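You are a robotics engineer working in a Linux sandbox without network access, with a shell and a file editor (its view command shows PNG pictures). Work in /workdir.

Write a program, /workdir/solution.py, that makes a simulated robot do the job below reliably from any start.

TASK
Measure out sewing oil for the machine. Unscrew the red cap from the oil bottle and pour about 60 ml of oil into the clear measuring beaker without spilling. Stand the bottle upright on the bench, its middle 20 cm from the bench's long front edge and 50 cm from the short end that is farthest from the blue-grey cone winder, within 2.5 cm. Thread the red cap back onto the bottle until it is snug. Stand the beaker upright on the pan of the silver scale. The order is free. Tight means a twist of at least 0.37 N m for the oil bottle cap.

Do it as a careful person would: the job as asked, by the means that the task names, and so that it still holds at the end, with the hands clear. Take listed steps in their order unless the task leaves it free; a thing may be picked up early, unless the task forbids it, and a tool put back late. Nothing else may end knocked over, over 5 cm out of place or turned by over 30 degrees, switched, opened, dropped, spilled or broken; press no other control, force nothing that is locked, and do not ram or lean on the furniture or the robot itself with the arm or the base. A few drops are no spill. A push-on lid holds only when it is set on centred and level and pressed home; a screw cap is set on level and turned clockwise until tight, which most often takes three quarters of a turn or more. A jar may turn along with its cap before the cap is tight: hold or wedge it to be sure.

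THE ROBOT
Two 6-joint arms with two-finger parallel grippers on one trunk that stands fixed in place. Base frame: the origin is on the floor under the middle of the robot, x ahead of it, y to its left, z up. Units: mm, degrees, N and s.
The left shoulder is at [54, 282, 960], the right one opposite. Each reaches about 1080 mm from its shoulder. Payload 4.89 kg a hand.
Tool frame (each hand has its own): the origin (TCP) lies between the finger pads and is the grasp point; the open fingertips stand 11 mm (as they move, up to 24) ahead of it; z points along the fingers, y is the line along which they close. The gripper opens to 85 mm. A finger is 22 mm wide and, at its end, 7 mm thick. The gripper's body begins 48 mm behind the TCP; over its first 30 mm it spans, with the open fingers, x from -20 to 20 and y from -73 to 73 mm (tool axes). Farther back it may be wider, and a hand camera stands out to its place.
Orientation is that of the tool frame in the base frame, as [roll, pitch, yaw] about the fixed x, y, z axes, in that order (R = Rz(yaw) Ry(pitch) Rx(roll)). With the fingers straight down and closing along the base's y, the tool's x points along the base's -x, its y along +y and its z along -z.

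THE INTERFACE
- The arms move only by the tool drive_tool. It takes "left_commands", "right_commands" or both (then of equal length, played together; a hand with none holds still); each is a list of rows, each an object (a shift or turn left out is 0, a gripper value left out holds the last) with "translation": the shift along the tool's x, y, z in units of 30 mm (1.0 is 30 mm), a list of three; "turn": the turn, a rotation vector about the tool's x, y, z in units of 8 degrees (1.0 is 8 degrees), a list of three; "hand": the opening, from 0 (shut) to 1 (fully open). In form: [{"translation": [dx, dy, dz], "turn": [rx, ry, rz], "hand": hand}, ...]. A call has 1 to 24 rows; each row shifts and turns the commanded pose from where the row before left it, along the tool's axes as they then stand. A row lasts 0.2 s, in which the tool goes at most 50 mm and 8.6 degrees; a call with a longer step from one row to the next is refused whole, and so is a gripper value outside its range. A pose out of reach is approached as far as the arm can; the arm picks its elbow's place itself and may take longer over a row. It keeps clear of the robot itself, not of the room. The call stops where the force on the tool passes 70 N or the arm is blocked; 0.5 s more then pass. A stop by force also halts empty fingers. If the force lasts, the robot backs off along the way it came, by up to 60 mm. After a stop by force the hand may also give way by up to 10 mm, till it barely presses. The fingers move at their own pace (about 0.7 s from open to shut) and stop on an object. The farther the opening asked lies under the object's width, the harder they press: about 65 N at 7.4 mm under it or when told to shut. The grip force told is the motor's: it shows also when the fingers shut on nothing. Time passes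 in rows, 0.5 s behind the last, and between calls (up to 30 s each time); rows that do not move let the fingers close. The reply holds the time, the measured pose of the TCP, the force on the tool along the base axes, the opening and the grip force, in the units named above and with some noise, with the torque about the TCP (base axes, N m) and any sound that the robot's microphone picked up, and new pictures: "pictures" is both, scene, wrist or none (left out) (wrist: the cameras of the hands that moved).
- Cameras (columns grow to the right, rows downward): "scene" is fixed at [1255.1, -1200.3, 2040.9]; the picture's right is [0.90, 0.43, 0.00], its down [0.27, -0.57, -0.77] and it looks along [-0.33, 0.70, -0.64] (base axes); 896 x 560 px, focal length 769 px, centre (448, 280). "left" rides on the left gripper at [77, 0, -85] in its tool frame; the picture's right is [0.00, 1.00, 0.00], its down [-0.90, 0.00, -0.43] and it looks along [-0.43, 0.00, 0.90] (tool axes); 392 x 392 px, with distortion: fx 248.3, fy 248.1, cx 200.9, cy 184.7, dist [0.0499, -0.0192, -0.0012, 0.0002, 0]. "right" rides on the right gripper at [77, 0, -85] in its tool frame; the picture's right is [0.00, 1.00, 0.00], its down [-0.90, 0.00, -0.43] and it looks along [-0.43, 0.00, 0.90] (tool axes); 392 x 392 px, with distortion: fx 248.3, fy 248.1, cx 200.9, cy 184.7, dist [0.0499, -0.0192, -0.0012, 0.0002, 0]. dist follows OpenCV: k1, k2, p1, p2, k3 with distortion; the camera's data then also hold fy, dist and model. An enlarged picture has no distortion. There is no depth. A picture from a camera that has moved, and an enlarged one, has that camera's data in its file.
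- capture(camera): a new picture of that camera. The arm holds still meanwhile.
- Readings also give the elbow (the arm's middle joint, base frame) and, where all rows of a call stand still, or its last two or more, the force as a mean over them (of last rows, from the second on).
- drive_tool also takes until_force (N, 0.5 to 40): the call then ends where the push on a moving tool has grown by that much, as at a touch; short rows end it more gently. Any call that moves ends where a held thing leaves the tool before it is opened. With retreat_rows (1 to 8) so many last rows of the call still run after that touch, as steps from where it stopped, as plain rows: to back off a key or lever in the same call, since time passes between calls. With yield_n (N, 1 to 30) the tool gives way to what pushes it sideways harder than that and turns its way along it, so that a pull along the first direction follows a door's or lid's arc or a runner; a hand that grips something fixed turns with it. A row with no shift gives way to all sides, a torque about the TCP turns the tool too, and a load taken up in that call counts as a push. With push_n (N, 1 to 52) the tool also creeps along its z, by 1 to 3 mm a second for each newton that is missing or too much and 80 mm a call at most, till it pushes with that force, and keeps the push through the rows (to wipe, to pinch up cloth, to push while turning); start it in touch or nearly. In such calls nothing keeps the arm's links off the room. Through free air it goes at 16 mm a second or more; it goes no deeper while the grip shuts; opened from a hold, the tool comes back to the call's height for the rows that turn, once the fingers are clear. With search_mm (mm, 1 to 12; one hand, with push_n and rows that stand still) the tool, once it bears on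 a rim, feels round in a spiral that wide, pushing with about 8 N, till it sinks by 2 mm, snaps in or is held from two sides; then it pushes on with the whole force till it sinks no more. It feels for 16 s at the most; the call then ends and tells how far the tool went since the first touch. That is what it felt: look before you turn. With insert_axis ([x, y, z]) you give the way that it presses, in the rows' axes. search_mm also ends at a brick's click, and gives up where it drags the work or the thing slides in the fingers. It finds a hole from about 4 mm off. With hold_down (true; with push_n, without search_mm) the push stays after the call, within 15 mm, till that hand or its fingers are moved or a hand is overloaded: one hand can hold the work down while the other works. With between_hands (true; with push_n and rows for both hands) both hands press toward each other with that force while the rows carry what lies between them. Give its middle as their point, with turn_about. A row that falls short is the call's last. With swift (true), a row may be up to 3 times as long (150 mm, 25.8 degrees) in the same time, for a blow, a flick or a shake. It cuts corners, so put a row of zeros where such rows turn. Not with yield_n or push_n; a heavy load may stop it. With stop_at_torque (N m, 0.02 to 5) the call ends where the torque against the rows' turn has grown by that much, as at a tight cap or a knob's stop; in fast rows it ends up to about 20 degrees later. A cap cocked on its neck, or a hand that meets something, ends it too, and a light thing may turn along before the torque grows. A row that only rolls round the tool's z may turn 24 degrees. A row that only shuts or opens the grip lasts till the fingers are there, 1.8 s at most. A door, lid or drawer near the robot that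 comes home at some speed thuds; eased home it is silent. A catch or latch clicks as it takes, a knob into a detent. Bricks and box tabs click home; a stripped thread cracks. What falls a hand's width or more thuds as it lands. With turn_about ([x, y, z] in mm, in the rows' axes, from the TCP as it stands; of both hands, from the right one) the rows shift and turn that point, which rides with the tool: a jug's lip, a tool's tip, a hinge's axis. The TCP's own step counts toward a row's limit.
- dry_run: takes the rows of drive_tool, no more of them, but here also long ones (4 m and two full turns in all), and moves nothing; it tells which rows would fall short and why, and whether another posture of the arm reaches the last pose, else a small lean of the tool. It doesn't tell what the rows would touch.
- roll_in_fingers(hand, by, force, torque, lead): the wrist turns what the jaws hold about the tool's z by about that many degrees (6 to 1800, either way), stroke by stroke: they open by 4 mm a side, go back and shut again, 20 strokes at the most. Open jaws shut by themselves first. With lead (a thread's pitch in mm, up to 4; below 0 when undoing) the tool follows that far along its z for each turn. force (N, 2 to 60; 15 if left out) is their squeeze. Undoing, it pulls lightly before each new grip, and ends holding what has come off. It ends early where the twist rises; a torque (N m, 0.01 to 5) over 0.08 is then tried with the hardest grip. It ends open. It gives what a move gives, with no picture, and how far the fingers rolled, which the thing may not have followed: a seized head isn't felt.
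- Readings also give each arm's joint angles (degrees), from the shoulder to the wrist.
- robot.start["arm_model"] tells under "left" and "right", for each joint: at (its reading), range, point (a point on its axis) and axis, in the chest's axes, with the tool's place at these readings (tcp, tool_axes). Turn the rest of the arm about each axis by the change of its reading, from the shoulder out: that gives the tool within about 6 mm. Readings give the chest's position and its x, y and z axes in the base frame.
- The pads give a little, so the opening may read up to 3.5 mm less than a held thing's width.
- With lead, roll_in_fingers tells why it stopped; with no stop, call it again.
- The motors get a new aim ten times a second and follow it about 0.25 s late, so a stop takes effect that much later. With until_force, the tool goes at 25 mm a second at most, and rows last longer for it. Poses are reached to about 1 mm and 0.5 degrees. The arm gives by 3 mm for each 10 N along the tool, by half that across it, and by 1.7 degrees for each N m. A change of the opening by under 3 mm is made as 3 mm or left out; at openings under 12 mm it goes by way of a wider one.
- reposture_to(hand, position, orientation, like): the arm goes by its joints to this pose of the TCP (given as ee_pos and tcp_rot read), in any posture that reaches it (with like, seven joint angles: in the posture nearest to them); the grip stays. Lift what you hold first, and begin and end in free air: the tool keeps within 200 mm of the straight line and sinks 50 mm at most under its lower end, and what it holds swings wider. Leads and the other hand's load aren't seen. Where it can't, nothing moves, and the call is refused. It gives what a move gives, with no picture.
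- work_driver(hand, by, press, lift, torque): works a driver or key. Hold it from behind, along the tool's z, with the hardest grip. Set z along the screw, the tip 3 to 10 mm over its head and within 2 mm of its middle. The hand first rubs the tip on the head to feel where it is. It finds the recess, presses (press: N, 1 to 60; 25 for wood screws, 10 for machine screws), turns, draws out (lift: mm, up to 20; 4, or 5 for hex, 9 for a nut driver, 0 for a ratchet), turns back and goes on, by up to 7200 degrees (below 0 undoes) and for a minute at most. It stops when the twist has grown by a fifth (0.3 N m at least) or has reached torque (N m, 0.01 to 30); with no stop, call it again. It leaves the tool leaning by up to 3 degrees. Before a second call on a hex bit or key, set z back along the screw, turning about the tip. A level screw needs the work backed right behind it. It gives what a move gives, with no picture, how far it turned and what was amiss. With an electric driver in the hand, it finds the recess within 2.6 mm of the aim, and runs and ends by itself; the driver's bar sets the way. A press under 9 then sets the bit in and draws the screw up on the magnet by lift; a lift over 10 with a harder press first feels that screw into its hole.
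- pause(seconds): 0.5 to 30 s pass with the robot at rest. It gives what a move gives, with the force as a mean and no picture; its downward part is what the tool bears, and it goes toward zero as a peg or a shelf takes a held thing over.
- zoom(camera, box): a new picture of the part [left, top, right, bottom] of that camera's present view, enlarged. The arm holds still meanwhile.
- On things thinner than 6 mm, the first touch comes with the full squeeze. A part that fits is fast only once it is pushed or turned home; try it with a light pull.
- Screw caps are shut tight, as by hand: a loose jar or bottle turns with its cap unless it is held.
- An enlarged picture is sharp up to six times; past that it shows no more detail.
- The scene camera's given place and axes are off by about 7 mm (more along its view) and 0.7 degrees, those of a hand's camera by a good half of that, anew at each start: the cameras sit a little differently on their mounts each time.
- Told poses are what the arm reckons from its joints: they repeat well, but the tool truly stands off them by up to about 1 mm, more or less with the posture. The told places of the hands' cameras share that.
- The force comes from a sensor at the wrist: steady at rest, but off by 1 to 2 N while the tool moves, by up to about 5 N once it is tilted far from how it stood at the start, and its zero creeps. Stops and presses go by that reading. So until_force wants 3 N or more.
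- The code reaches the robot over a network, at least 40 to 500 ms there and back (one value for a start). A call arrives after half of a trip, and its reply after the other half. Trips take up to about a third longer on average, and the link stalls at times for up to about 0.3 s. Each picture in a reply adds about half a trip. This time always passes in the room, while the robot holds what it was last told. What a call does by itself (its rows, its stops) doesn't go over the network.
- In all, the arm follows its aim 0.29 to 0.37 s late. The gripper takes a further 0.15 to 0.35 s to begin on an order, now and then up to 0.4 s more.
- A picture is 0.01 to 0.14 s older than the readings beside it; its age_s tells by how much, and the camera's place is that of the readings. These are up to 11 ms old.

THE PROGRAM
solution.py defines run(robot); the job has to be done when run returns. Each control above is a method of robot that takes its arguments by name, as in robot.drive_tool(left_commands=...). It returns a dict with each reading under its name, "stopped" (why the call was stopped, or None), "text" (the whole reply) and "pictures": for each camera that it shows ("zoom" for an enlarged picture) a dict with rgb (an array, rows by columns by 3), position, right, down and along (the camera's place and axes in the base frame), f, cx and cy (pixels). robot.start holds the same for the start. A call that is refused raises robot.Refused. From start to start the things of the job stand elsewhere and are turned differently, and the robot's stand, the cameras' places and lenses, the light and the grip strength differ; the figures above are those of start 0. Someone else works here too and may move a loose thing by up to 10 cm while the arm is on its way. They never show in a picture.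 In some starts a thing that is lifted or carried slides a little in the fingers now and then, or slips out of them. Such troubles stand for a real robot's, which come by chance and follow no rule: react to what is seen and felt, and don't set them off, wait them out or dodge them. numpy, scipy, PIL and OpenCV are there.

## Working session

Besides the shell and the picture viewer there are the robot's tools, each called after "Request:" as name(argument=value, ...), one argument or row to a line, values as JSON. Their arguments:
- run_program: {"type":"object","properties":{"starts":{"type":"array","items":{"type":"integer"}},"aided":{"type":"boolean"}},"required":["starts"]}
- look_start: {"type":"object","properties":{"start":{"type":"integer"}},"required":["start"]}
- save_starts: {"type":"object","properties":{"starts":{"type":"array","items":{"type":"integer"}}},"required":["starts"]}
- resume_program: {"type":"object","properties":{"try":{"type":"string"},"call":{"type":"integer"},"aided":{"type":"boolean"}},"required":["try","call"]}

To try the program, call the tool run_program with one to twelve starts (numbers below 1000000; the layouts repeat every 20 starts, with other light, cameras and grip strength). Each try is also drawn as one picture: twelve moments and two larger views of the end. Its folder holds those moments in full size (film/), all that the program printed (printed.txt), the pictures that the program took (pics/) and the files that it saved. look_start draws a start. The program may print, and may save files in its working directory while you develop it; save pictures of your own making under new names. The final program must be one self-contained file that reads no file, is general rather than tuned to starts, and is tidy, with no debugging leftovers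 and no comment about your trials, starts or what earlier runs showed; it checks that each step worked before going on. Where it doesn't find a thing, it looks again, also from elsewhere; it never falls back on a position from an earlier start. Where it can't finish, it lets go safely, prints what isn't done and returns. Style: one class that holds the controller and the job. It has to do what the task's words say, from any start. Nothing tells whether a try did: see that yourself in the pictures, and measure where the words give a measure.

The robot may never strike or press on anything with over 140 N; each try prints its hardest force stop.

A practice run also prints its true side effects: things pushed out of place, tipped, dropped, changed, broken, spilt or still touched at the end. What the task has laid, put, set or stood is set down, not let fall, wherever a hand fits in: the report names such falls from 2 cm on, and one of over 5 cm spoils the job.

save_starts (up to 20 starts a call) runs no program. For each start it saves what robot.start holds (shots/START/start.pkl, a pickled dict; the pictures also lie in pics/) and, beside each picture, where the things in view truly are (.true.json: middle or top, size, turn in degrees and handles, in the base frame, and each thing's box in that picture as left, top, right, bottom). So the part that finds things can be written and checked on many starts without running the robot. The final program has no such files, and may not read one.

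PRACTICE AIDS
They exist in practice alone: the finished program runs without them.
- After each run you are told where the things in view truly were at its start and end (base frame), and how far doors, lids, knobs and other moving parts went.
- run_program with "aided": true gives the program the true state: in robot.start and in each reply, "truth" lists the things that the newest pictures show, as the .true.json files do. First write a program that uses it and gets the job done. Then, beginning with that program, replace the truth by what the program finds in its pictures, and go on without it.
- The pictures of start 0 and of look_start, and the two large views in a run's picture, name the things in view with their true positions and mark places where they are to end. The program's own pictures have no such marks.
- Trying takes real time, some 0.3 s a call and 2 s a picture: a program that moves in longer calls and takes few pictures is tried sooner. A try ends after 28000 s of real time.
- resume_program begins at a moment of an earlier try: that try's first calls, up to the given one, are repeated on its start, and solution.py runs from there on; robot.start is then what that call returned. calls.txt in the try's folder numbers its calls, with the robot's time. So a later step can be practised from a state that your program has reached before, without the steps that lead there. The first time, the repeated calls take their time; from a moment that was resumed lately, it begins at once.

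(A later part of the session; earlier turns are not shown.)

View /workdir/dev/m0.png

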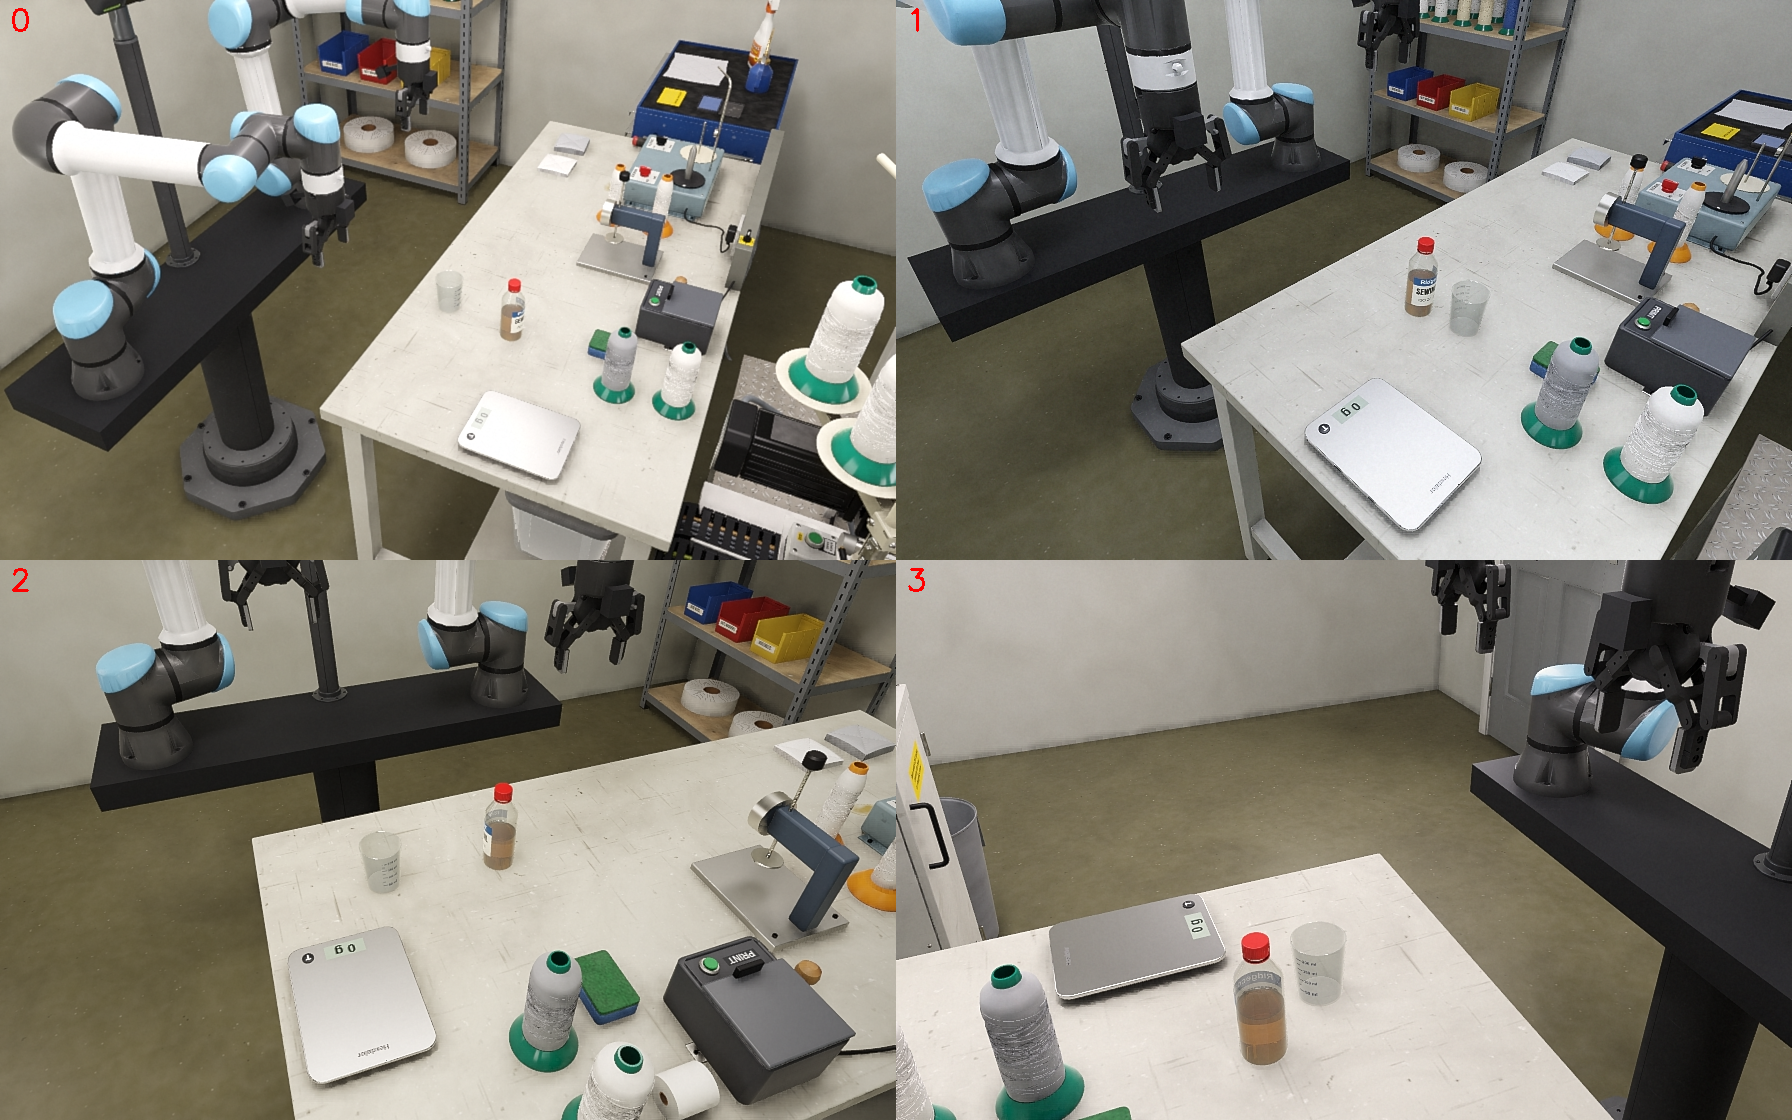

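View /workdir/dev/m1.png

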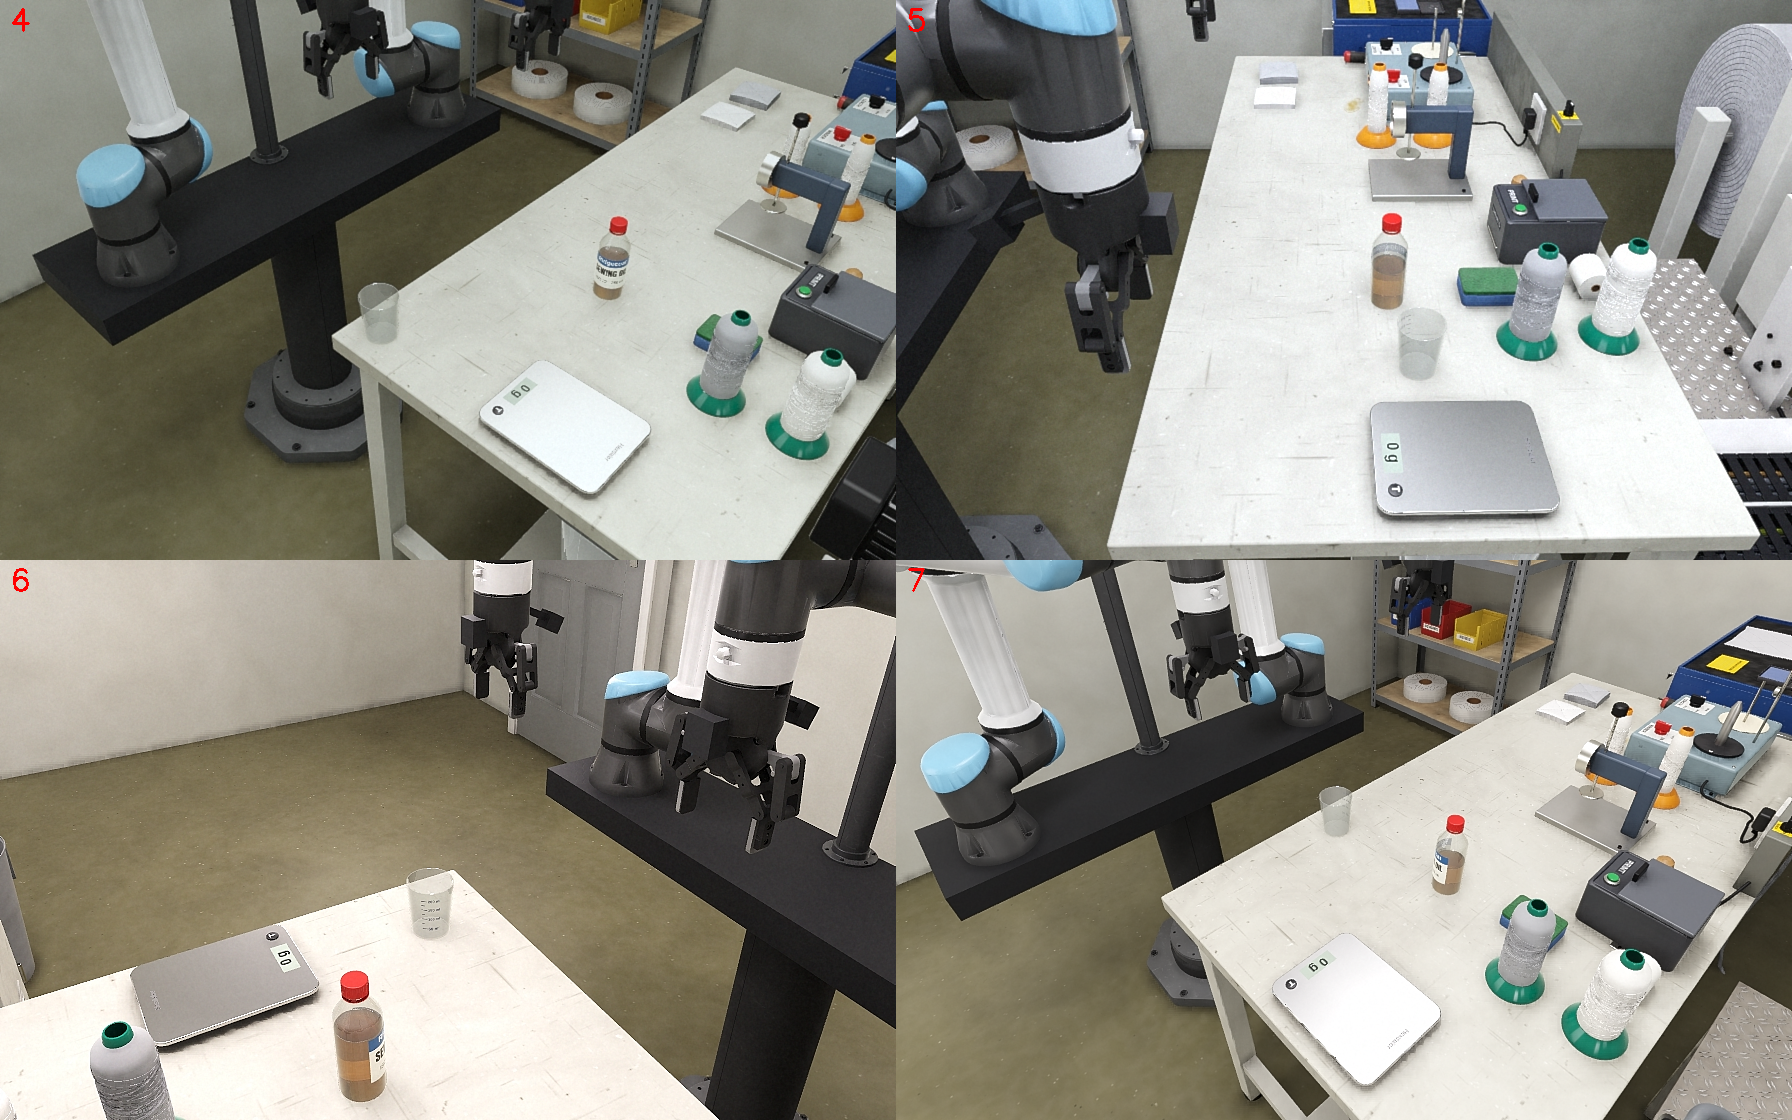

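View /workdir/dev/m2.png

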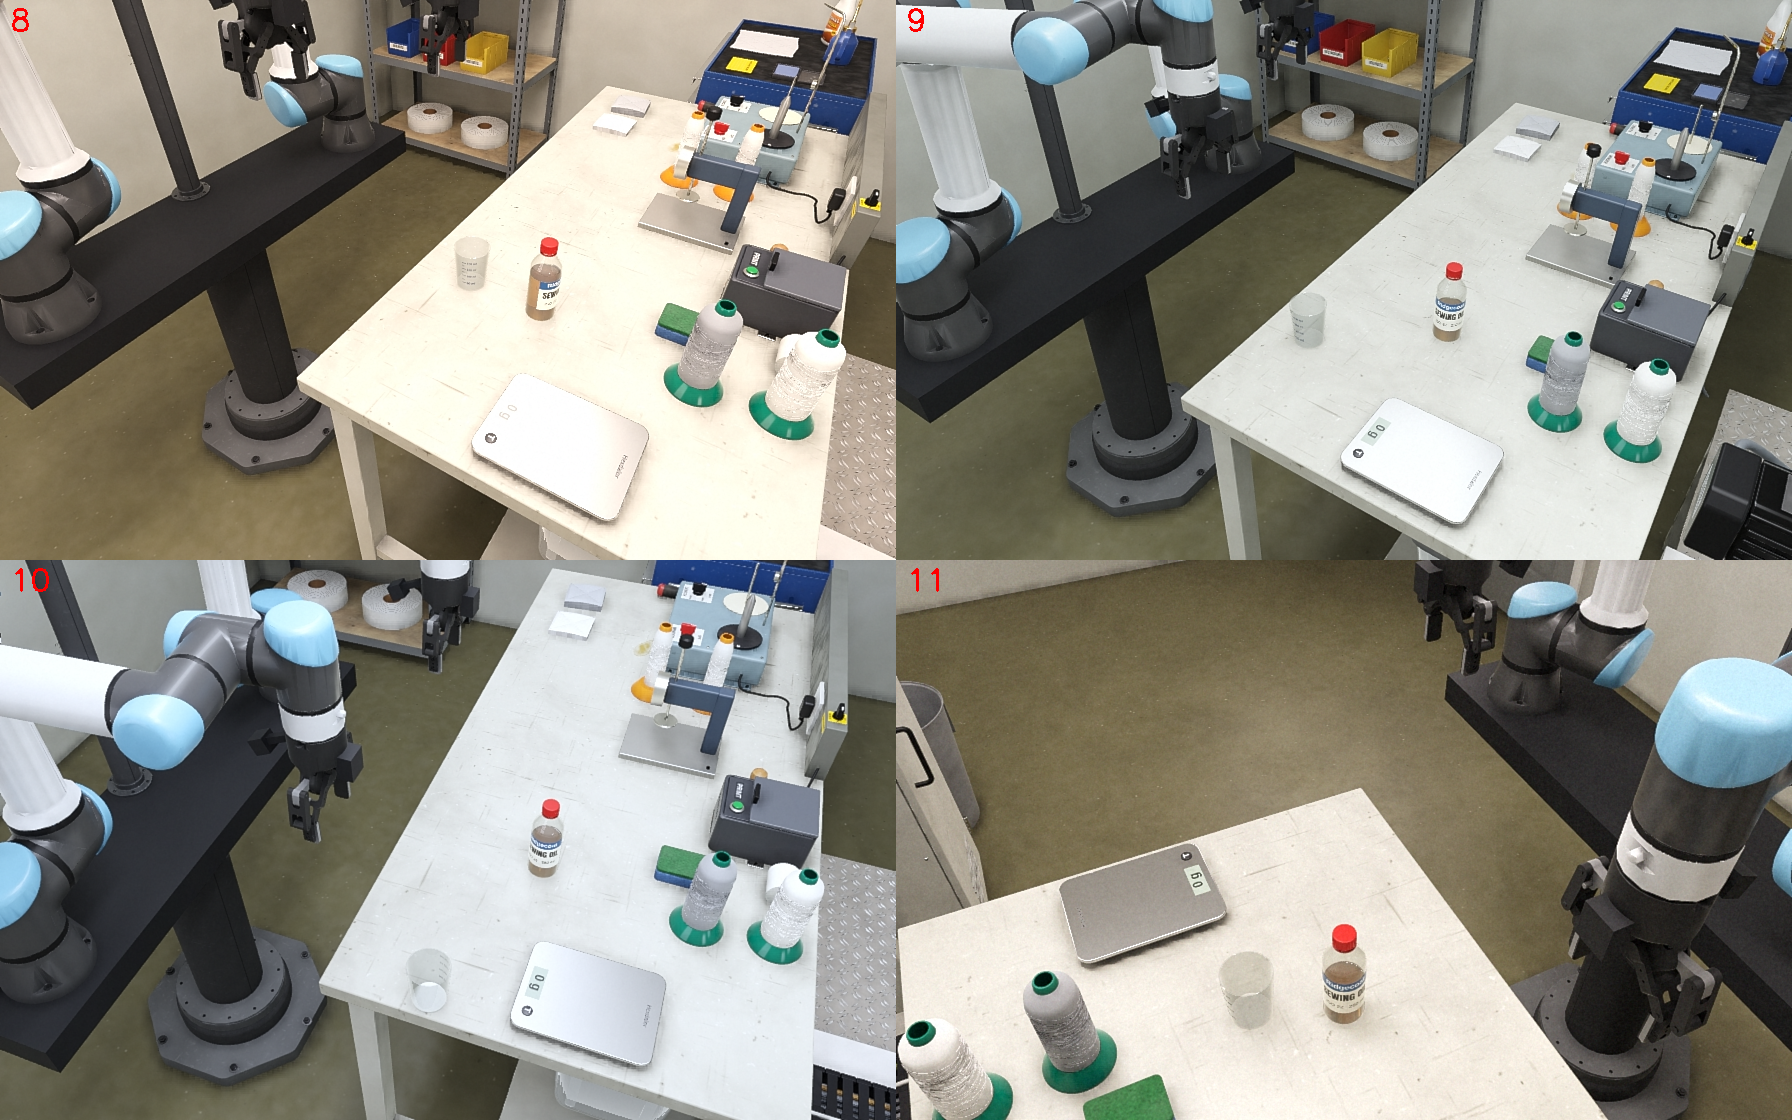

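View /workdir/dev/m3.png

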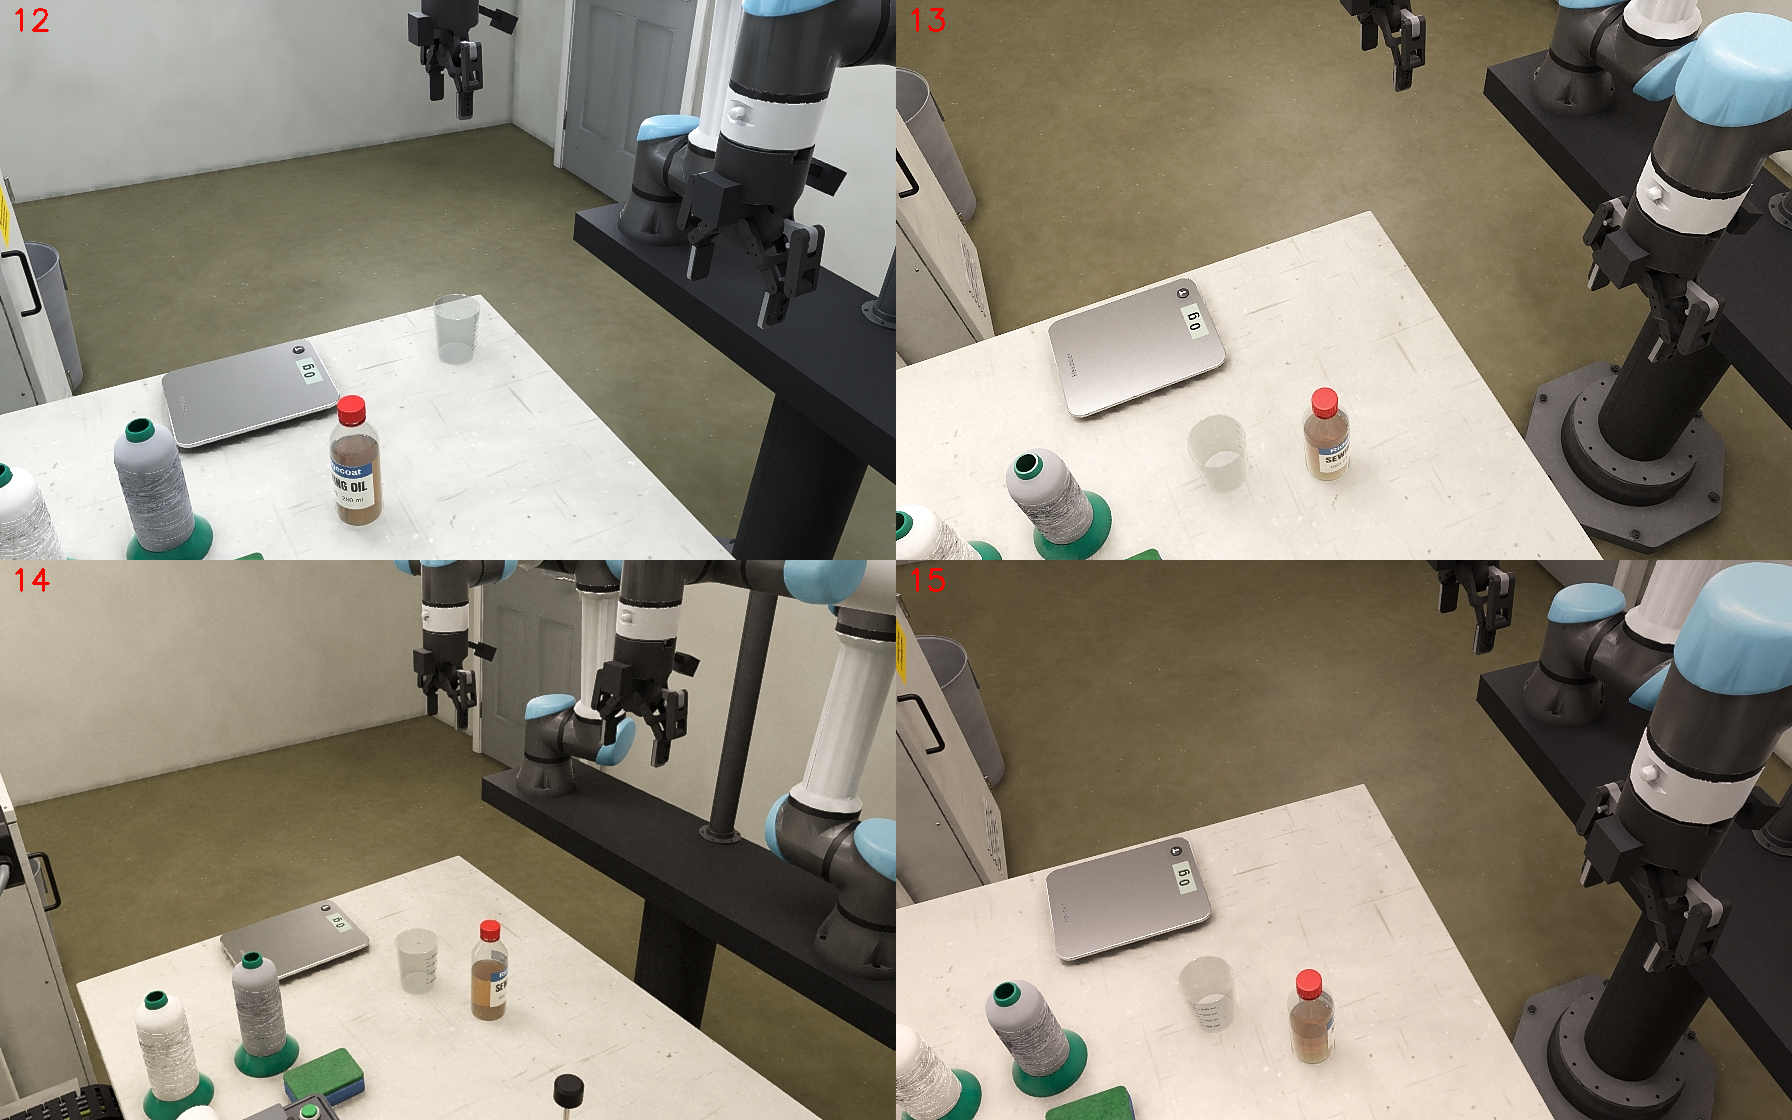

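View /workdir/dev/m4.png

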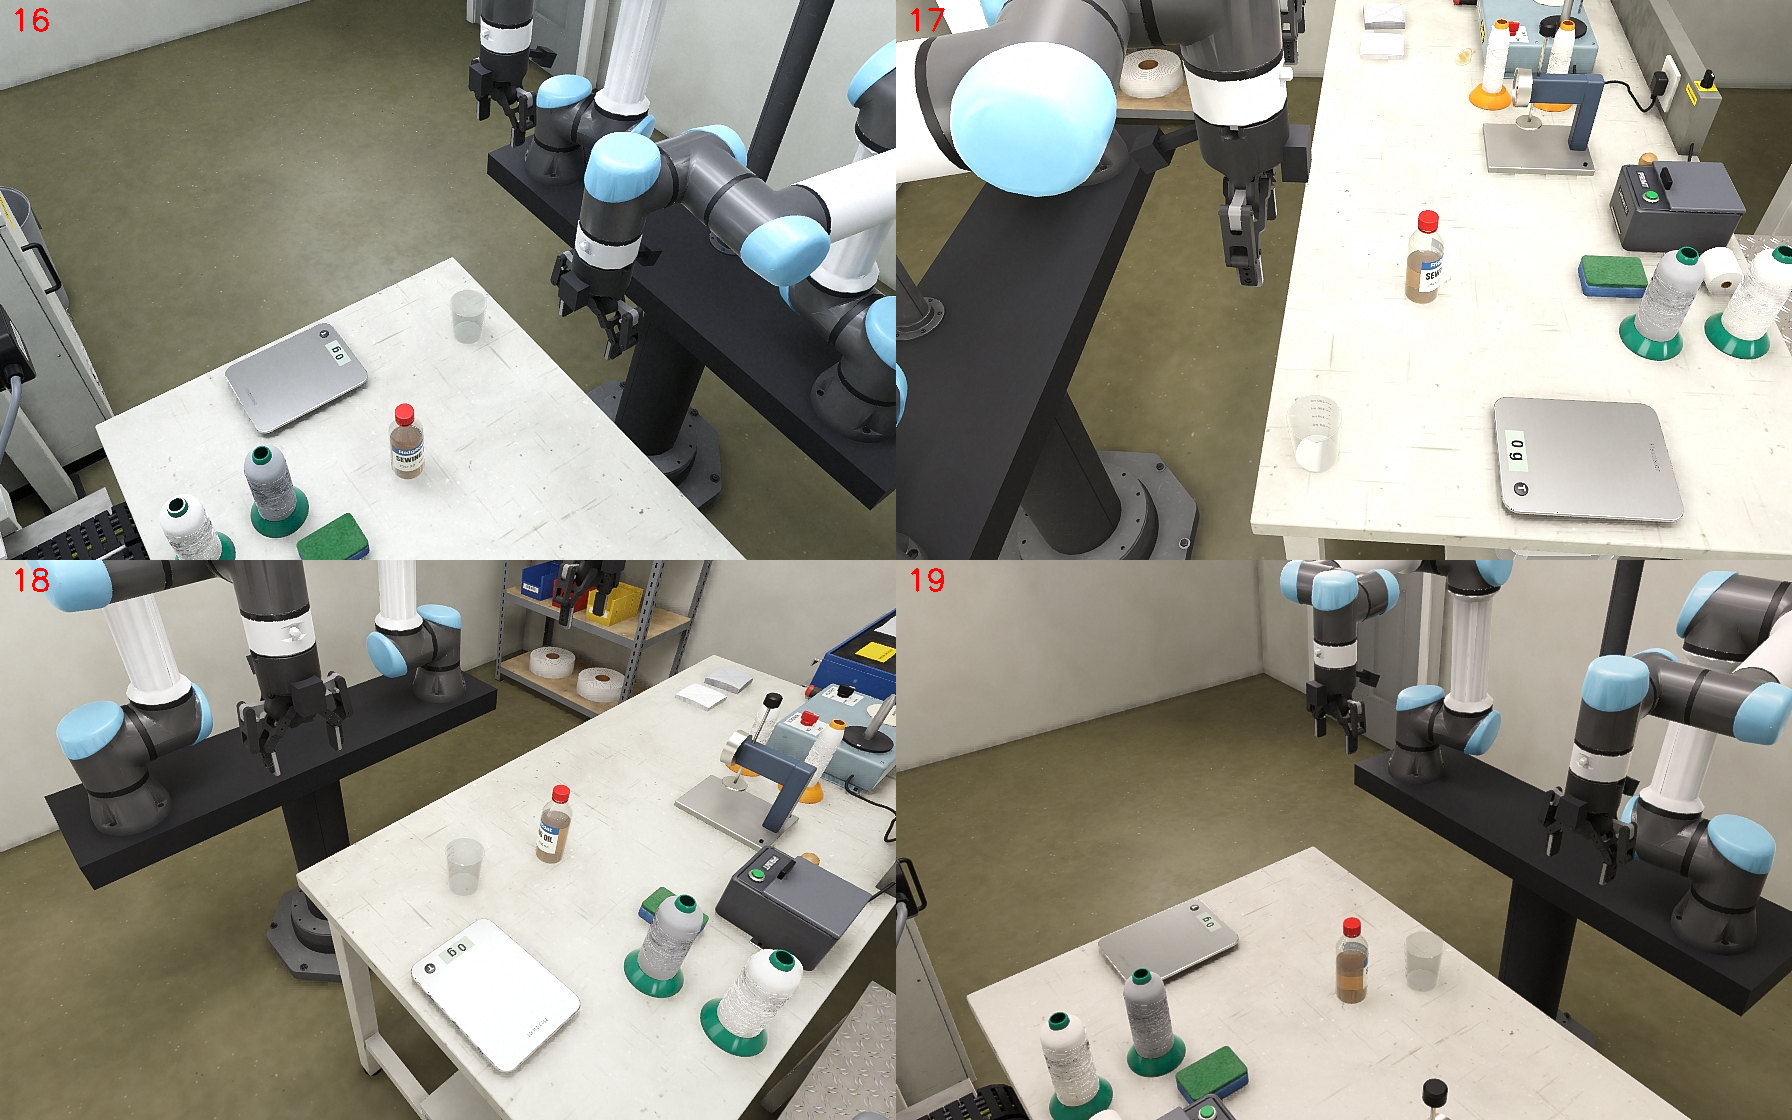

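```bash
cd /workdir && cat > dev/probe1.py <<'E'
import numpy as np, os, sys, cv2, pickle
def run(robot):
    print(os.getcwd(), os.listdir('.'), sys.path)
    print(os.path.exists('/workdir/dev'), [m for m in dir(robot) if not m.startswith('_')])
    s=robot.start
    print(s.keys())
    if 'truth' in s: print(s['truth'])
    r=robot.dry_run(right_commands=[{"translation":[0,0,1.0],"turn":[0,0,0]}]*3)
    print({k:v for k,v in r.items() if k!='pictures'})
    r=robot.dry_run(right_commands=[{"translation":[-30,0,0]}])
    print({k:v for k,v in r.items() if k!='pictures'})
    r=robot.dry_run(right_commands=[{"translation":[0,5,0]}]*3)
    print({k:v for k,v in r.items() if k!='pictures'})
    r=robot.drive_tool(right_commands=[{"translation":[0,0,1.0],"turn":[0,0,0],"hand":0.5}]*2, pictures='none')
    print({k:v for k,v in r.items() if k!='pictures'})
    r=robot.zoom(camera='scene', box=[100,20,400,400])
    print({k:v for k,v in r.items() if k!='pictures'})
    for c,p in r['pictures'].items(): print(c,{a:(b if a!='rgb' else b.shape) for a,b in p.items()})
    r=robot.zoom(camera='right', box=[150,200,250,300])
    for c,p in r['pictures'].items(): print(c,{a:(b if a!='rgb' else b.shape) for a,b in p.items()})
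    r=robot.zoom(camera='right', box=[0,0,392,392])
    for c,p in r['pictures'].items(): print(c,{a:(b if a!='rgb' else b.shape) for a,b in p.items()})
    r=robot.zoom(camera='left', box=[0,100,392,300])
    for c,p in r['pictures'].items(): print(c,{a:(b if a!='rgb' else b.shape) for a,b in p.items()})
    r=robot.capture(camera='left')
    print(r['time_s'])
    for c,p in r['pictures'].items(): print(c,{a:(b if a!='rgb' else b.shape) for a,b in p.items()})
E
cp dev/probe1.py solution.py
```

```text
(no output)
```

Request:
run_program(
  starts=[5],
  aided=true,
)

```text
start 5: the program crashed; ended at 6 s after 9 calls; force stops 0; side effects: none; picture: runs/002_start5/film.png
truly, at the start (base frame, mm): sewing oil bottle middle [892.0, 126.0, 879.0], turned 179.0 degrees; measuring beaker middle [926.0, -23.0, 843.0], turned -137.0 degrees; work bench top top [770.0, 450.0, 800.0], turned -90.0 degrees; bench scale pan top [978.0, -190.0, 818.0], turned -90.0 degrees; bench scale tare button middle [874.0, -245.0, 819.0], slid to -0.0 (shut 0.0, open 2.0); thickness gauge needle middle [926.0, 497.0, 935.0], turned to 298.8 degrees (shut -5.0, open 305.0); gauge plunger middle [960.0, 500.0, 983.0], slid to 49.8 (shut 0.0, open 50.0); oil bottle cap middle [892.0, 126.0, 953.0], turned 179.0 degrees
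truly, at the end (base frame, mm): sewing oil bottle middle [892.0, 126.0, 879.0], turned 179.0 degrees; measuring beaker middle [926.0, -23.0, 843.0], turned -137.0 degrees; work bench top top [770.0, 450.0, 800.0], turned -90.0 degrees; bench scale pan top [978.0, -190.0, 818.0], turned -90.0 degrees; bench scale tare button middle [874.0, -245.0, 819.0], slid to -0.0 (shut 0.0, open 2.0); thickness gauge needle middle [926.0, 497.0, 935.0], turned to 298.8 degrees (shut -5.0, open 305.0); gauge plunger middle [960.0, 500.0, 983.0], slid to 49.8 (shut 0.0, open 50.0); oil bottle cap middle [892.0, 126.0, 953.0], turned 179.0 degrees; bench scale middle [960.0, -190.0, 809.0], turned -90.0 degrees
truly, parts that move: bench scale tare button slides from 0 (shut) to 2 (open) mm: -0 at the start, -0 to -0 on the way, -0 at the end; thickness gauge needle turns from -5 (shut) to 305 (open) degrees: 298.8 at the start, 298.8 to 298.8 on the way, 298.8 at the end; gauge plunger slides from 0 (shut) to 50 (open) mm: 49.8 at the start, 49.8 to 49.8 on the way, 49.8 at the end
z': [800.0, 885.0]}, {'name': 'work bench top', 'top': [770.0, 450.0, 800.0], 'size': [1440.0, 420.0], 'yaw': -90.0}, {'name': 'bench scale pan', 'top': [978.0, -190.0, 818.0], 'size': [146.0, 140.0], 'yaw': -90.0}, {'name': 'bench scale tare button', 'centre': [874.0, -245.0, 819.0], 'handles': [[874.0, -245.0, 821.0]], 'moves': 'slides', 'axis': [0.0, 0.0, -1.0], 'now': -0.0, 'shut_open': [0.0, 2.0]}, {'name': 'thickness gauge needle', 'centre': [926.0, 497.0, 935.0], 'moves': 'turns', 'axis': [1.0, 0.0, 0.0], 'pivot': [928.0, 500.0, 940.0], 'now': 298.8, 'shut_open': [-5.0, 305.0]}, {'name': 'gauge plunger', 'centre': [960.0, 500.0, 983.0], 'handles': [[960.0, 500.0, 1056.0]], 'moves': 'slides', 'axis':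 [0.0, 0.0, 1.0], 'now': 49.8, 'shut_open': [0.0, 50.0]}, {'name': 'oil bottle cap', 'centre': [892.0, 126.0, 953.0], 'size': [30.0, 30.0, 16.0], 'yaw': 179.0, 'tilt': 0, 'foot_top_z': [945.0, 961.0]}, {'name': 'bench scale', 'centre': [960.0, -190.0, 809.0], 'size': [170.0, 220.0, 18.0], 'yaw': -90.0, 'tilt': 0, 'foot_top_z': [800.0, 818.0]}]}
zoom {'position': array([ 792.6, -715.4, 1522.3]), 'right': array([ 0.9998, -0.0211,  0.    ]), 'down': array([-0.0132, -0.6252, -0.7804]), 'along': array([ 0.0165,  0.7802, -0.6253]), 'f': 1006.4, 'cx': 660.2, 'cy': 383.2, 'age_s': 0.072, 'rgb': (560, 896, 3)}
zoom {'position': array([ 546.5, -284.5, 1153.5]), 'right': array([-7.e-04,  1.e+00,  3.e-04]), 'down': array([9.014e-01, 5.000e-04, 4.330e-01]), 'along': array([ 4.330e-01,  5.000e-04, -9.014e-01]), 'f': 975.5, 'cx': 199.5, 'cy': -59.0, 'age_s': 0.029, 'rgb': (392, 392, 3)}
zoom {'position': array([ 546.5, -284.5, 1153.5]), 'right': array([-7.e-04,  1.e+00,  3.e-04]), 'down': array([9.014e-01, 5.000e-04, 4.330e-01]), 'along': array([ 4.330e-01,  5.000e-04, -9.014e-01]), 'f': 253.8, 'cx': 200.7, 'cy': 184.4, 'age_s': 0.046, 'rgb': (392, 392, 3)}
zoom {'position': array([ 529.7,  368.2, 1248.2]), 'right': array([-1.2e-03,  1.0e+00,  3.0e-04]), 'down': array([0.9026, 0.001 , 0.4305]), 'along': array([ 4.305e-01,  7.000e-04, -9.026e-01]), 'f': 254.1, 'cx': 200.7, 'cy': 182.9, 'age_s': 0.037, 'rgb': (392, 392, 3)}
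Traceback (most recent call last):
  File "solution.py", line 26, in run
    print(r['time_s'])
          ~^^^^^^^^^^
KeyError: 'time_s'
```

```bash
cd /workdir && ls -R runs | head -40; cut -c1-1500 runs/002_start5/printed.txt; cat runs/002_start5/calls.txt | cut -c1-300
```

```text
runs:
002_start5

runs/002_start5:
calls.txt
film
film.png
pics
printed.txt
solution.py

runs/002_start5/film:
00_0s.png
01_0s.png
02_0s.png
03_6s.png
04_6s.png
05_6s.png
06_6s.png
07_6s.png
08_6s.png
09_6s.png
10_6s.png
11_6s.png

runs/002_start5/pics:
000_left.json
000_left.png
000_right.json
000_right.png
000_scene.json
000_scene.png
005_zoom.json
005_zoom.png
006_zoom.json
006_zoom.png
007_zoom.json
007_zoom.png
008_zoom.json
008_zoom.png
True ['Refused', 'start']
dict_keys(['stopped', 'text', 'time_s', 'left_ee_pos', 'left_tcp_rot', 'left_force', 'left_torque', 'left_finger_gap', 'left_gripper_force', 'left_joint angles', 'left_elbow', 'right_ee_pos', 'right_tcp_rot', 'right_force', 'right_torque', 'right_finger_gap', 'right_gripper_force', 'right_joint angles', 'right_elbow', 'chest position', 'chest axes', 'truth', 'pictures', 'arm_model'])
[{'name': 'sewing oil bottle', 'centre': [892.0, 126.0, 879.0], 'size': [56.0, 56.0, 158.0], 'yaw': 179.0, 'tilt': 0, 'foot_top_z': [800.0, 958.0]}, {'name': 'measuring beaker', 'centre': [926.0, -23.0, 843.0], 'size': [70.0, 68.0, 85.0], 'yaw': -137.0, 'tilt': 0, 'foot_top_z': [800.0, 885.0]}, {'name': 'work bench top', 'top': [770.0, 450.0, 800.0], 'size': [1440.0, 420.0], 'yaw': -90.0}, {'name': 'bench scale pan', 'top': [978.0, -190.0, 818.0], 'size': [146.0, 140.0], 'yaw': -90.0}, {'name': 'bench scale tare button', 'centre': [874.0, -245.0, 819.0], 'handles': [[874.0, -245.0, 821.0]], 'moves': 'slides', 'axis': [0.0, 0.0, -1.0], 'now': -0.0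, 'shut_open': [0.0, 2.0]}, {'name': 'thickness gauge needle', 'centre': [926.0, 497.0, 935.0], 'moves': 'turns', 'axis': [1.0, 0.0, 0.0], 'pivot': [928.0, 500.0, 940.0], 'now': 298.8, 'shut_open': [-5.0, 305.0]}, {'name': 'gauge plunger', 'centre': [960.0, 500.0, 983.0], 'handles': [[960.0, 500.0, 1056.0]], 'moves': 'slides', 'axis': [0.0, 0.0, 1.0], 'now': 49.8, 'shut_open': [0.0, 50.0]}, {'name': 'oil bottle cap', 'centre': [892.0, 126.0, 953.0], 'size': [30.0, 30.0, 16.0], 'yaw': 179.0, 'tilt': 0, 'foot_top_z': [945.0, 961.0]}]
{'stopped': None, 'text': 'every row is in reach', 'every row is in reach': '', 'truth': [{'name': 'sewing oil bottle', 'centre': [892.0, 126.0, 879.0], 'size': [56.0, 56.0, 158.0], 'yaw': 179.0, 'tilt': 0, 'foot_top_z': [800.0, 958.0]}, {'name': 'measuring beaker', 'centre': [926.0, -23.0, 843.0], 'size': [70.0, 68.0, 85.0], 'yaw': -137.0, 'tilt': 0, 'foot_top_z': [800.0, 885.0]}, {'name': 'work bench top', 'top': [770.0, 450.0, 800.0], 'size': [1440.0, 420.0], 'yaw': -90.0}, {'name': 'bench scale pan', 'top': [978.0, -190.0, 818.0], 'size': [146.0, 140.0], 'yaw': -90.0}, {'name': 'bench scale tare button', 'centre': [874.0, -245.0, 819.0], 'handles': [[874.0, -245.0, 821.0]], 'moves': 'slides', 'axis': [0.0, 0.0, -1.0], 'now': -0.0, 'shut_open': [0.0, 2.0]}, {'name': 'thickness gauge needle', 'centre': [926.0, 497.0, 935.0], 'moves': 'turns', 'axis': [1.0, 0.0, 0.0], 'pivot': [928.0, 500.0, 940.0], 'now': 298.8, 'shut_open': [-5.0, 305.0]}, {'name': 'gauge plunger', 'centre': [960.0, 500.0, 983.0], 'handles': [[960.0, 500.0, 1056.0]], 'moves': 'slides', 'axis': [0.0, 0.0, 1.0], 'now': 49.8, 'shut_open': [0.0, 50.0]}, {'name': 'oil bottle cap', 'centre': [892.0, 126.0, 953.0], 'size': [30.0, 30.0, 16.0], 'yaw': 179.0, 'tilt': 0, 'foot_top_z':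 [945.0, 961.0]}]}
{'stopped': None, 'text': 'right hand would fall short: row 1 (row 1: joint 3 at its end (1 is at the shoulder); short by 656.0 mm and 0.0 degrees; no clear posture reaches the last pose from here)', 'right hand would fall short': 'row 1 (row 1: joint 3 at its end (1 is at the shoulder); short by 656.0 mm and 0.0 degrees; no clear posture reaches the last pose from here)', 'truth': [{'name': 'sewing oil bottle', 'centre': [892.0, 126.0, 879.0], 'size': [56.0, 56.0, 158.0], 'yaw': 179.0, 'tilt': 0, 'foot_top_z': [800.0, 958.0]}, {'name': 'measuring beaker', 'centre': [926.0, -23.0, 843.0], 'size': [70.0, 68.0, 85.0], 'yaw': -137.0, 'tilt': 0, 'foot_top_z': [800.0, 885.0]}, {'name': 'work bench top', 'top': [770.0, 450.0, 800.0], 'size': [1440.0, 420.0], 'yaw': -90.0}, {'name': 'bench scale pan', 'top': [978.0, -190.0, 818.0], 'size': [146.0, 140.0], 'yaw': -90.0}, {'name': 'bench scale tare button', 'centre': [874.0, -245.0, 819.0], 'handles': [[874.0, -245.0, 821.0]], 'moves': 'slides', 'axis': [0.0, 0.0, -1.0], 'now': -0.0, 'shut_open': [0.0, 2.0]}, {'name': 'thickness gauge needle', 'centre': [926.0, 497.0, 935.0], 'moves': 'turns', 'axis': [1.0, 0.0, 0.0], 'pivot': [928.0, 500.0, 940.0], 'now': 298.8, 'shut_open': [-5.0, 305.0]}, {'name': 'gauge plunger', 'centre': [960.0, 500.0, 983.0], 'handles': [[960.0, 500.0, 1056.0]], 'moves': 'slides', 'axis': [0.0, 0.0, 1.0], 'now': 49.8, 'shut_open': [0.0, 50.0]}, {'name': 'oil bottle cap', 'centre': [892.0, 126.0, 953.0], 'size':
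{'stopped': None, 'text': 'every row is in reach', 'every row is in reach': '', 'truth': [{'name': 'sewing oil bottle', 'centre': [892.0, 126.0, 879.0], 'size': [56.0, 56.0, 158.0], 'yaw': 179.0, 'tilt': 0, 'foot_top_z': [800.0, 958.0]}, {'name': 'measuring beaker', 'centre': [926.0, -23.0, 843.0], 'size': [70.0, 68.0, 85.0], 'yaw': -137.0, 'tilt': 0, 'foot_top_z': [800.0, 885.0]}, {'name': 'work bench top', 'top': [770.0, 450.0, 800.0], 'size': [1440.0, 420.0], 'yaw': -90.0}, {'name': 'bench scale pan', 'top': [978.0, -190.0, 818.0], 'size': [146.0, 140.0], 'yaw': -90.0}, {'name': 'bench scale tare button', 'centre': [874.0, -245.0, 819.0], 'handles': [[874.0, -245.0, 821.0]], 'moves': 'slides', 'axis': [0.0, 0.0, -1.0], 'now': -0.0, 'shut_open': [0.0, 2.0]}, {'name': 'thickness gauge needle', 'centre': [926.0, 497.0, 935.0], 'moves': 'turns', 'axis': [1.0, 0.0, 0.0], 'pivot': [928.0, 500.0, 940.0], 'now': 298.8, 'shut_open': [-5.0, 305.0]}, {'name': 'gauge plunger', 'centre': [960.0, 500.0, 983.0], 'handles': [[960.0, 500.0, 1056.0]], 'moves': 'slides', 'axis': [0.0, 0.0, 1.0], 'now': 49.8, 'shut_open': [0.0, 50.0]}, {'name': 'oil bottle cap', 'centre': [892.0, 126.0, 953.0], 'size': [30.0, 30.0, 16.0], 'yaw': 179.0, 'tilt': 0, 'foot_top_z': [945.0, 961.0]}]}
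{'stopped': None, 'text': "time_s: 3.0\nleft_ee_pos: [606.4, 367.2, 1165.5]\nleft_tcp_rot: [-180.0, 0.0, 180.0]\nleft_force: [0.0, 0.0, 0.0]\nleft_torque: [0.01, 0.0, 0.0]\nleft_finger_gap: 85.1\nleft_gripper_force: 0.1\nleft_joint angles: [-8.6, 5.6, 0.0, 80.8, 86.3, 90.0, -8.6]\nleft_elbow: [102.1, 419.1, 1383.0]\nright_ee_pos: [623.0, -284.6, 1069.8]\nright_tcp_rot: [-180.0, 0.1, 179.9]\nright_force: [0.1, -0.2, 0.0]\nright_torque: [0.03, 0.03, -0.01]\nright_finger_gap: 42.4\nright_gripper_force: 0.1\nright_joint angles: [0.1, 10.4, 0.0, 89.4, 99.9, 90.0, 0.2]\nright_elbow: [137.0, -413.0, 1378.1]\nright joints allow a turn about the tool's z of: [170.0, -170.0]\nchest position: [0.0, -0.1, 959.9]\nchest axes: [[1.0, 0.0, 0.0], [0.0, 1.0, 0.0], [0.0, 0.0, 1.0]]", 'time_s': 3.0, 'left_ee_pos': [606.4, 367.2, 1165.5], 'left_tcp_rot': [-180.0, 0.0, 180.0], 'left_force': [0.0, 0.0, 0.0], 'left_torque': [0.01, 0.0, 0.0], 'left_finger_gap': 85.1, 'left_gripper_force': 0.1, 'left_joint angles': [-8.6, 5.6, 0.0, 80.8, 86.3, 90.0, -8.6], 'left_elbow': [102.1, 419.1, 1383.0], 'right_ee_pos': [623.0, -284.6, 1069.8], 'right_tcp_rot': [-180.0, 0.1, 179.9], 'right_force': [0.1, -0.2, 0.0], 'right_torque': [0.03, 0.03, -0.01], 'right_finger_gap': 42.4, 'right_gripper_force': 0.1, 'right_joint angles': [0.1, 10.4, 0.0, 89.4, 99.9, 90.0, 0.2], 'right_elbow': [137.0, -413.0, 1378.1], "right joints allow a turn about the tool's z of": [170.0, -170.0], 'chest position': [0.0, -0.1, 959.9], '
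{'stopped': None, 'text': '1.47 times; it has an f, cx and cy of its own', '1.47 times; it has an f, cx and cy of its own': '', 'truth': [{'name': 'sewing oil bottle', 'centre': [892.0, 126.0, 879.0], 'size': [56.0, 56.0, 158.0], 'yaw': 179.0, 'tilt': 0, 'foot_top_z': [800.0, 958.0]}, {'name': 'measuring beaker', 'centre': [926.0, -23.0, 843.0], 'size': [70.0, 68.0, 85.0], 'yaw': -137.0, 'tilt': 0, 'foot_top_z': [800.0, 885.0]}, {'name': 'work bench top', 'top': [770.0, 450.0, 800.0], 'size': [1440.0, 420.0], 'yaw': -90.0}, {'name': 'bench scale pan', 'top': [978.0, -190.0, 818.0], 'size': [146.0, 140.0], 'yaw': -90.0}, {'name': 'bench scale tare button', 'centre': [874.0, -245.0, 819.0], 'handles': [[874.0, -245.0, 821.0]], 'moves': 'slides', 'axis': [0.0, 0.0, -1.0], 'now': -0.0, 'shut_open': [0.0, 2.0]}, {'name': 'thickness gauge needle', 'centre': [926.0, 497.0, 935.0], 'moves': 'turns', 'axis': [1.0, 0.0, 0.0], 'pivot': [928.0, 500.0, 940.0], 'now': 298.8, 'shut_open': [-5.0, 305.0]}, {'name': 'gauge plunger', 'centre': [960.0, 500.0, 983.0], 'handles': [[960.0, 500.0, 1056.0]], 'moves': 'slides', 'axis': [0.0, 0.0, 1.0], 'now': 49.8, 'shut_open': [0.0, 50.0]}, {'name': 'oil bottle cap', 'centre': [892.0, 126.0, 953.0], 'size': [30.0, 30.0, 16.0], 'yaw': 179.0, 'tilt': 0, 'foot_top_z': [945.0, 961.0]}, {'name': 'bench scale', 'centre': [960.0, -190.0, 809.0], 'size': [170.0, 220.0, 18.0], 'yaw': -90.0, 'tilt': 0, 'foot_top_z': [800.0, 818.0]}]}
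zoom {'position': array([ 792.6, -715.4, 1522.3]), 'right': array([ 0.9998, -0.0211,  0.    ]), 'down': array([-0.0132, -0.6252, -0.7804]), 'along': array([ 0.0165,  0.7802, -0.6253]), 'f': 1006.4, 'cx': 660.2, 'cy': 383.2, 'age_s': 0.072, 'rgb': (560, 896, 3)}
zoom {'position': array([ 546.5, -284.5, 1153.5]), 'right': array([-7.e-04,  1.e+00,  3.e-04]), 'down': array([9.014e-01, 5.000e-04, 4.330e-01]), 'along': array([ 4.330e-01,  5.000e-04, -9.014e-01]), 'f': 975.5, 'cx': 199.5, 'cy': -59.0, 'age_s': 0.029, 'rgb': (392, 392, 3)}
zoom {'position': array([ 546.5, -284.5, 1153.5]), 'right': array([-7.e-04,  1.e+00,  3.e-04]), 'down': array([9.014e-01, 5.000e-04, 4.330e-01]), 'along': array([ 4.330e-01,  5.000e-04, -9.014e-01]), 'f': 253.8, 'cx': 200.7, 'cy': 184.4, 'age_s': 0.046, 'rgb': (392, 392, 3)}
zoom {'position': array([ 529.7,  368.2, 1248.2]), 'right': array([-1.2e-03,  1.0e+00,  3.0e-04]), 'down': array([0.9026, 0.001 , 0.4305]), 'along': array([ 4.305e-01,  7.000e-04, -9.026e-01]), 'f': 254.1, 'cx': 200.7, 'cy': 182.9, 'age_s': 0.037, 'rgb': (392, 392, 3)}
Traceback (most recent call last):
  File "solution.py", line 26, in run
    print(r['time_s'])
          ~^^^^^^^^^^
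KeyError: 'time_s'
1 0.2 s dry_run
2 0.6 s dry_run
3 1.0 s dry_run
4 3.0 s drive_tool
5 3.3 s zoom
6 3.9 s zoom
7 4.5 s zoom
8 5.0 s zoom
9 5.5 s capture
```

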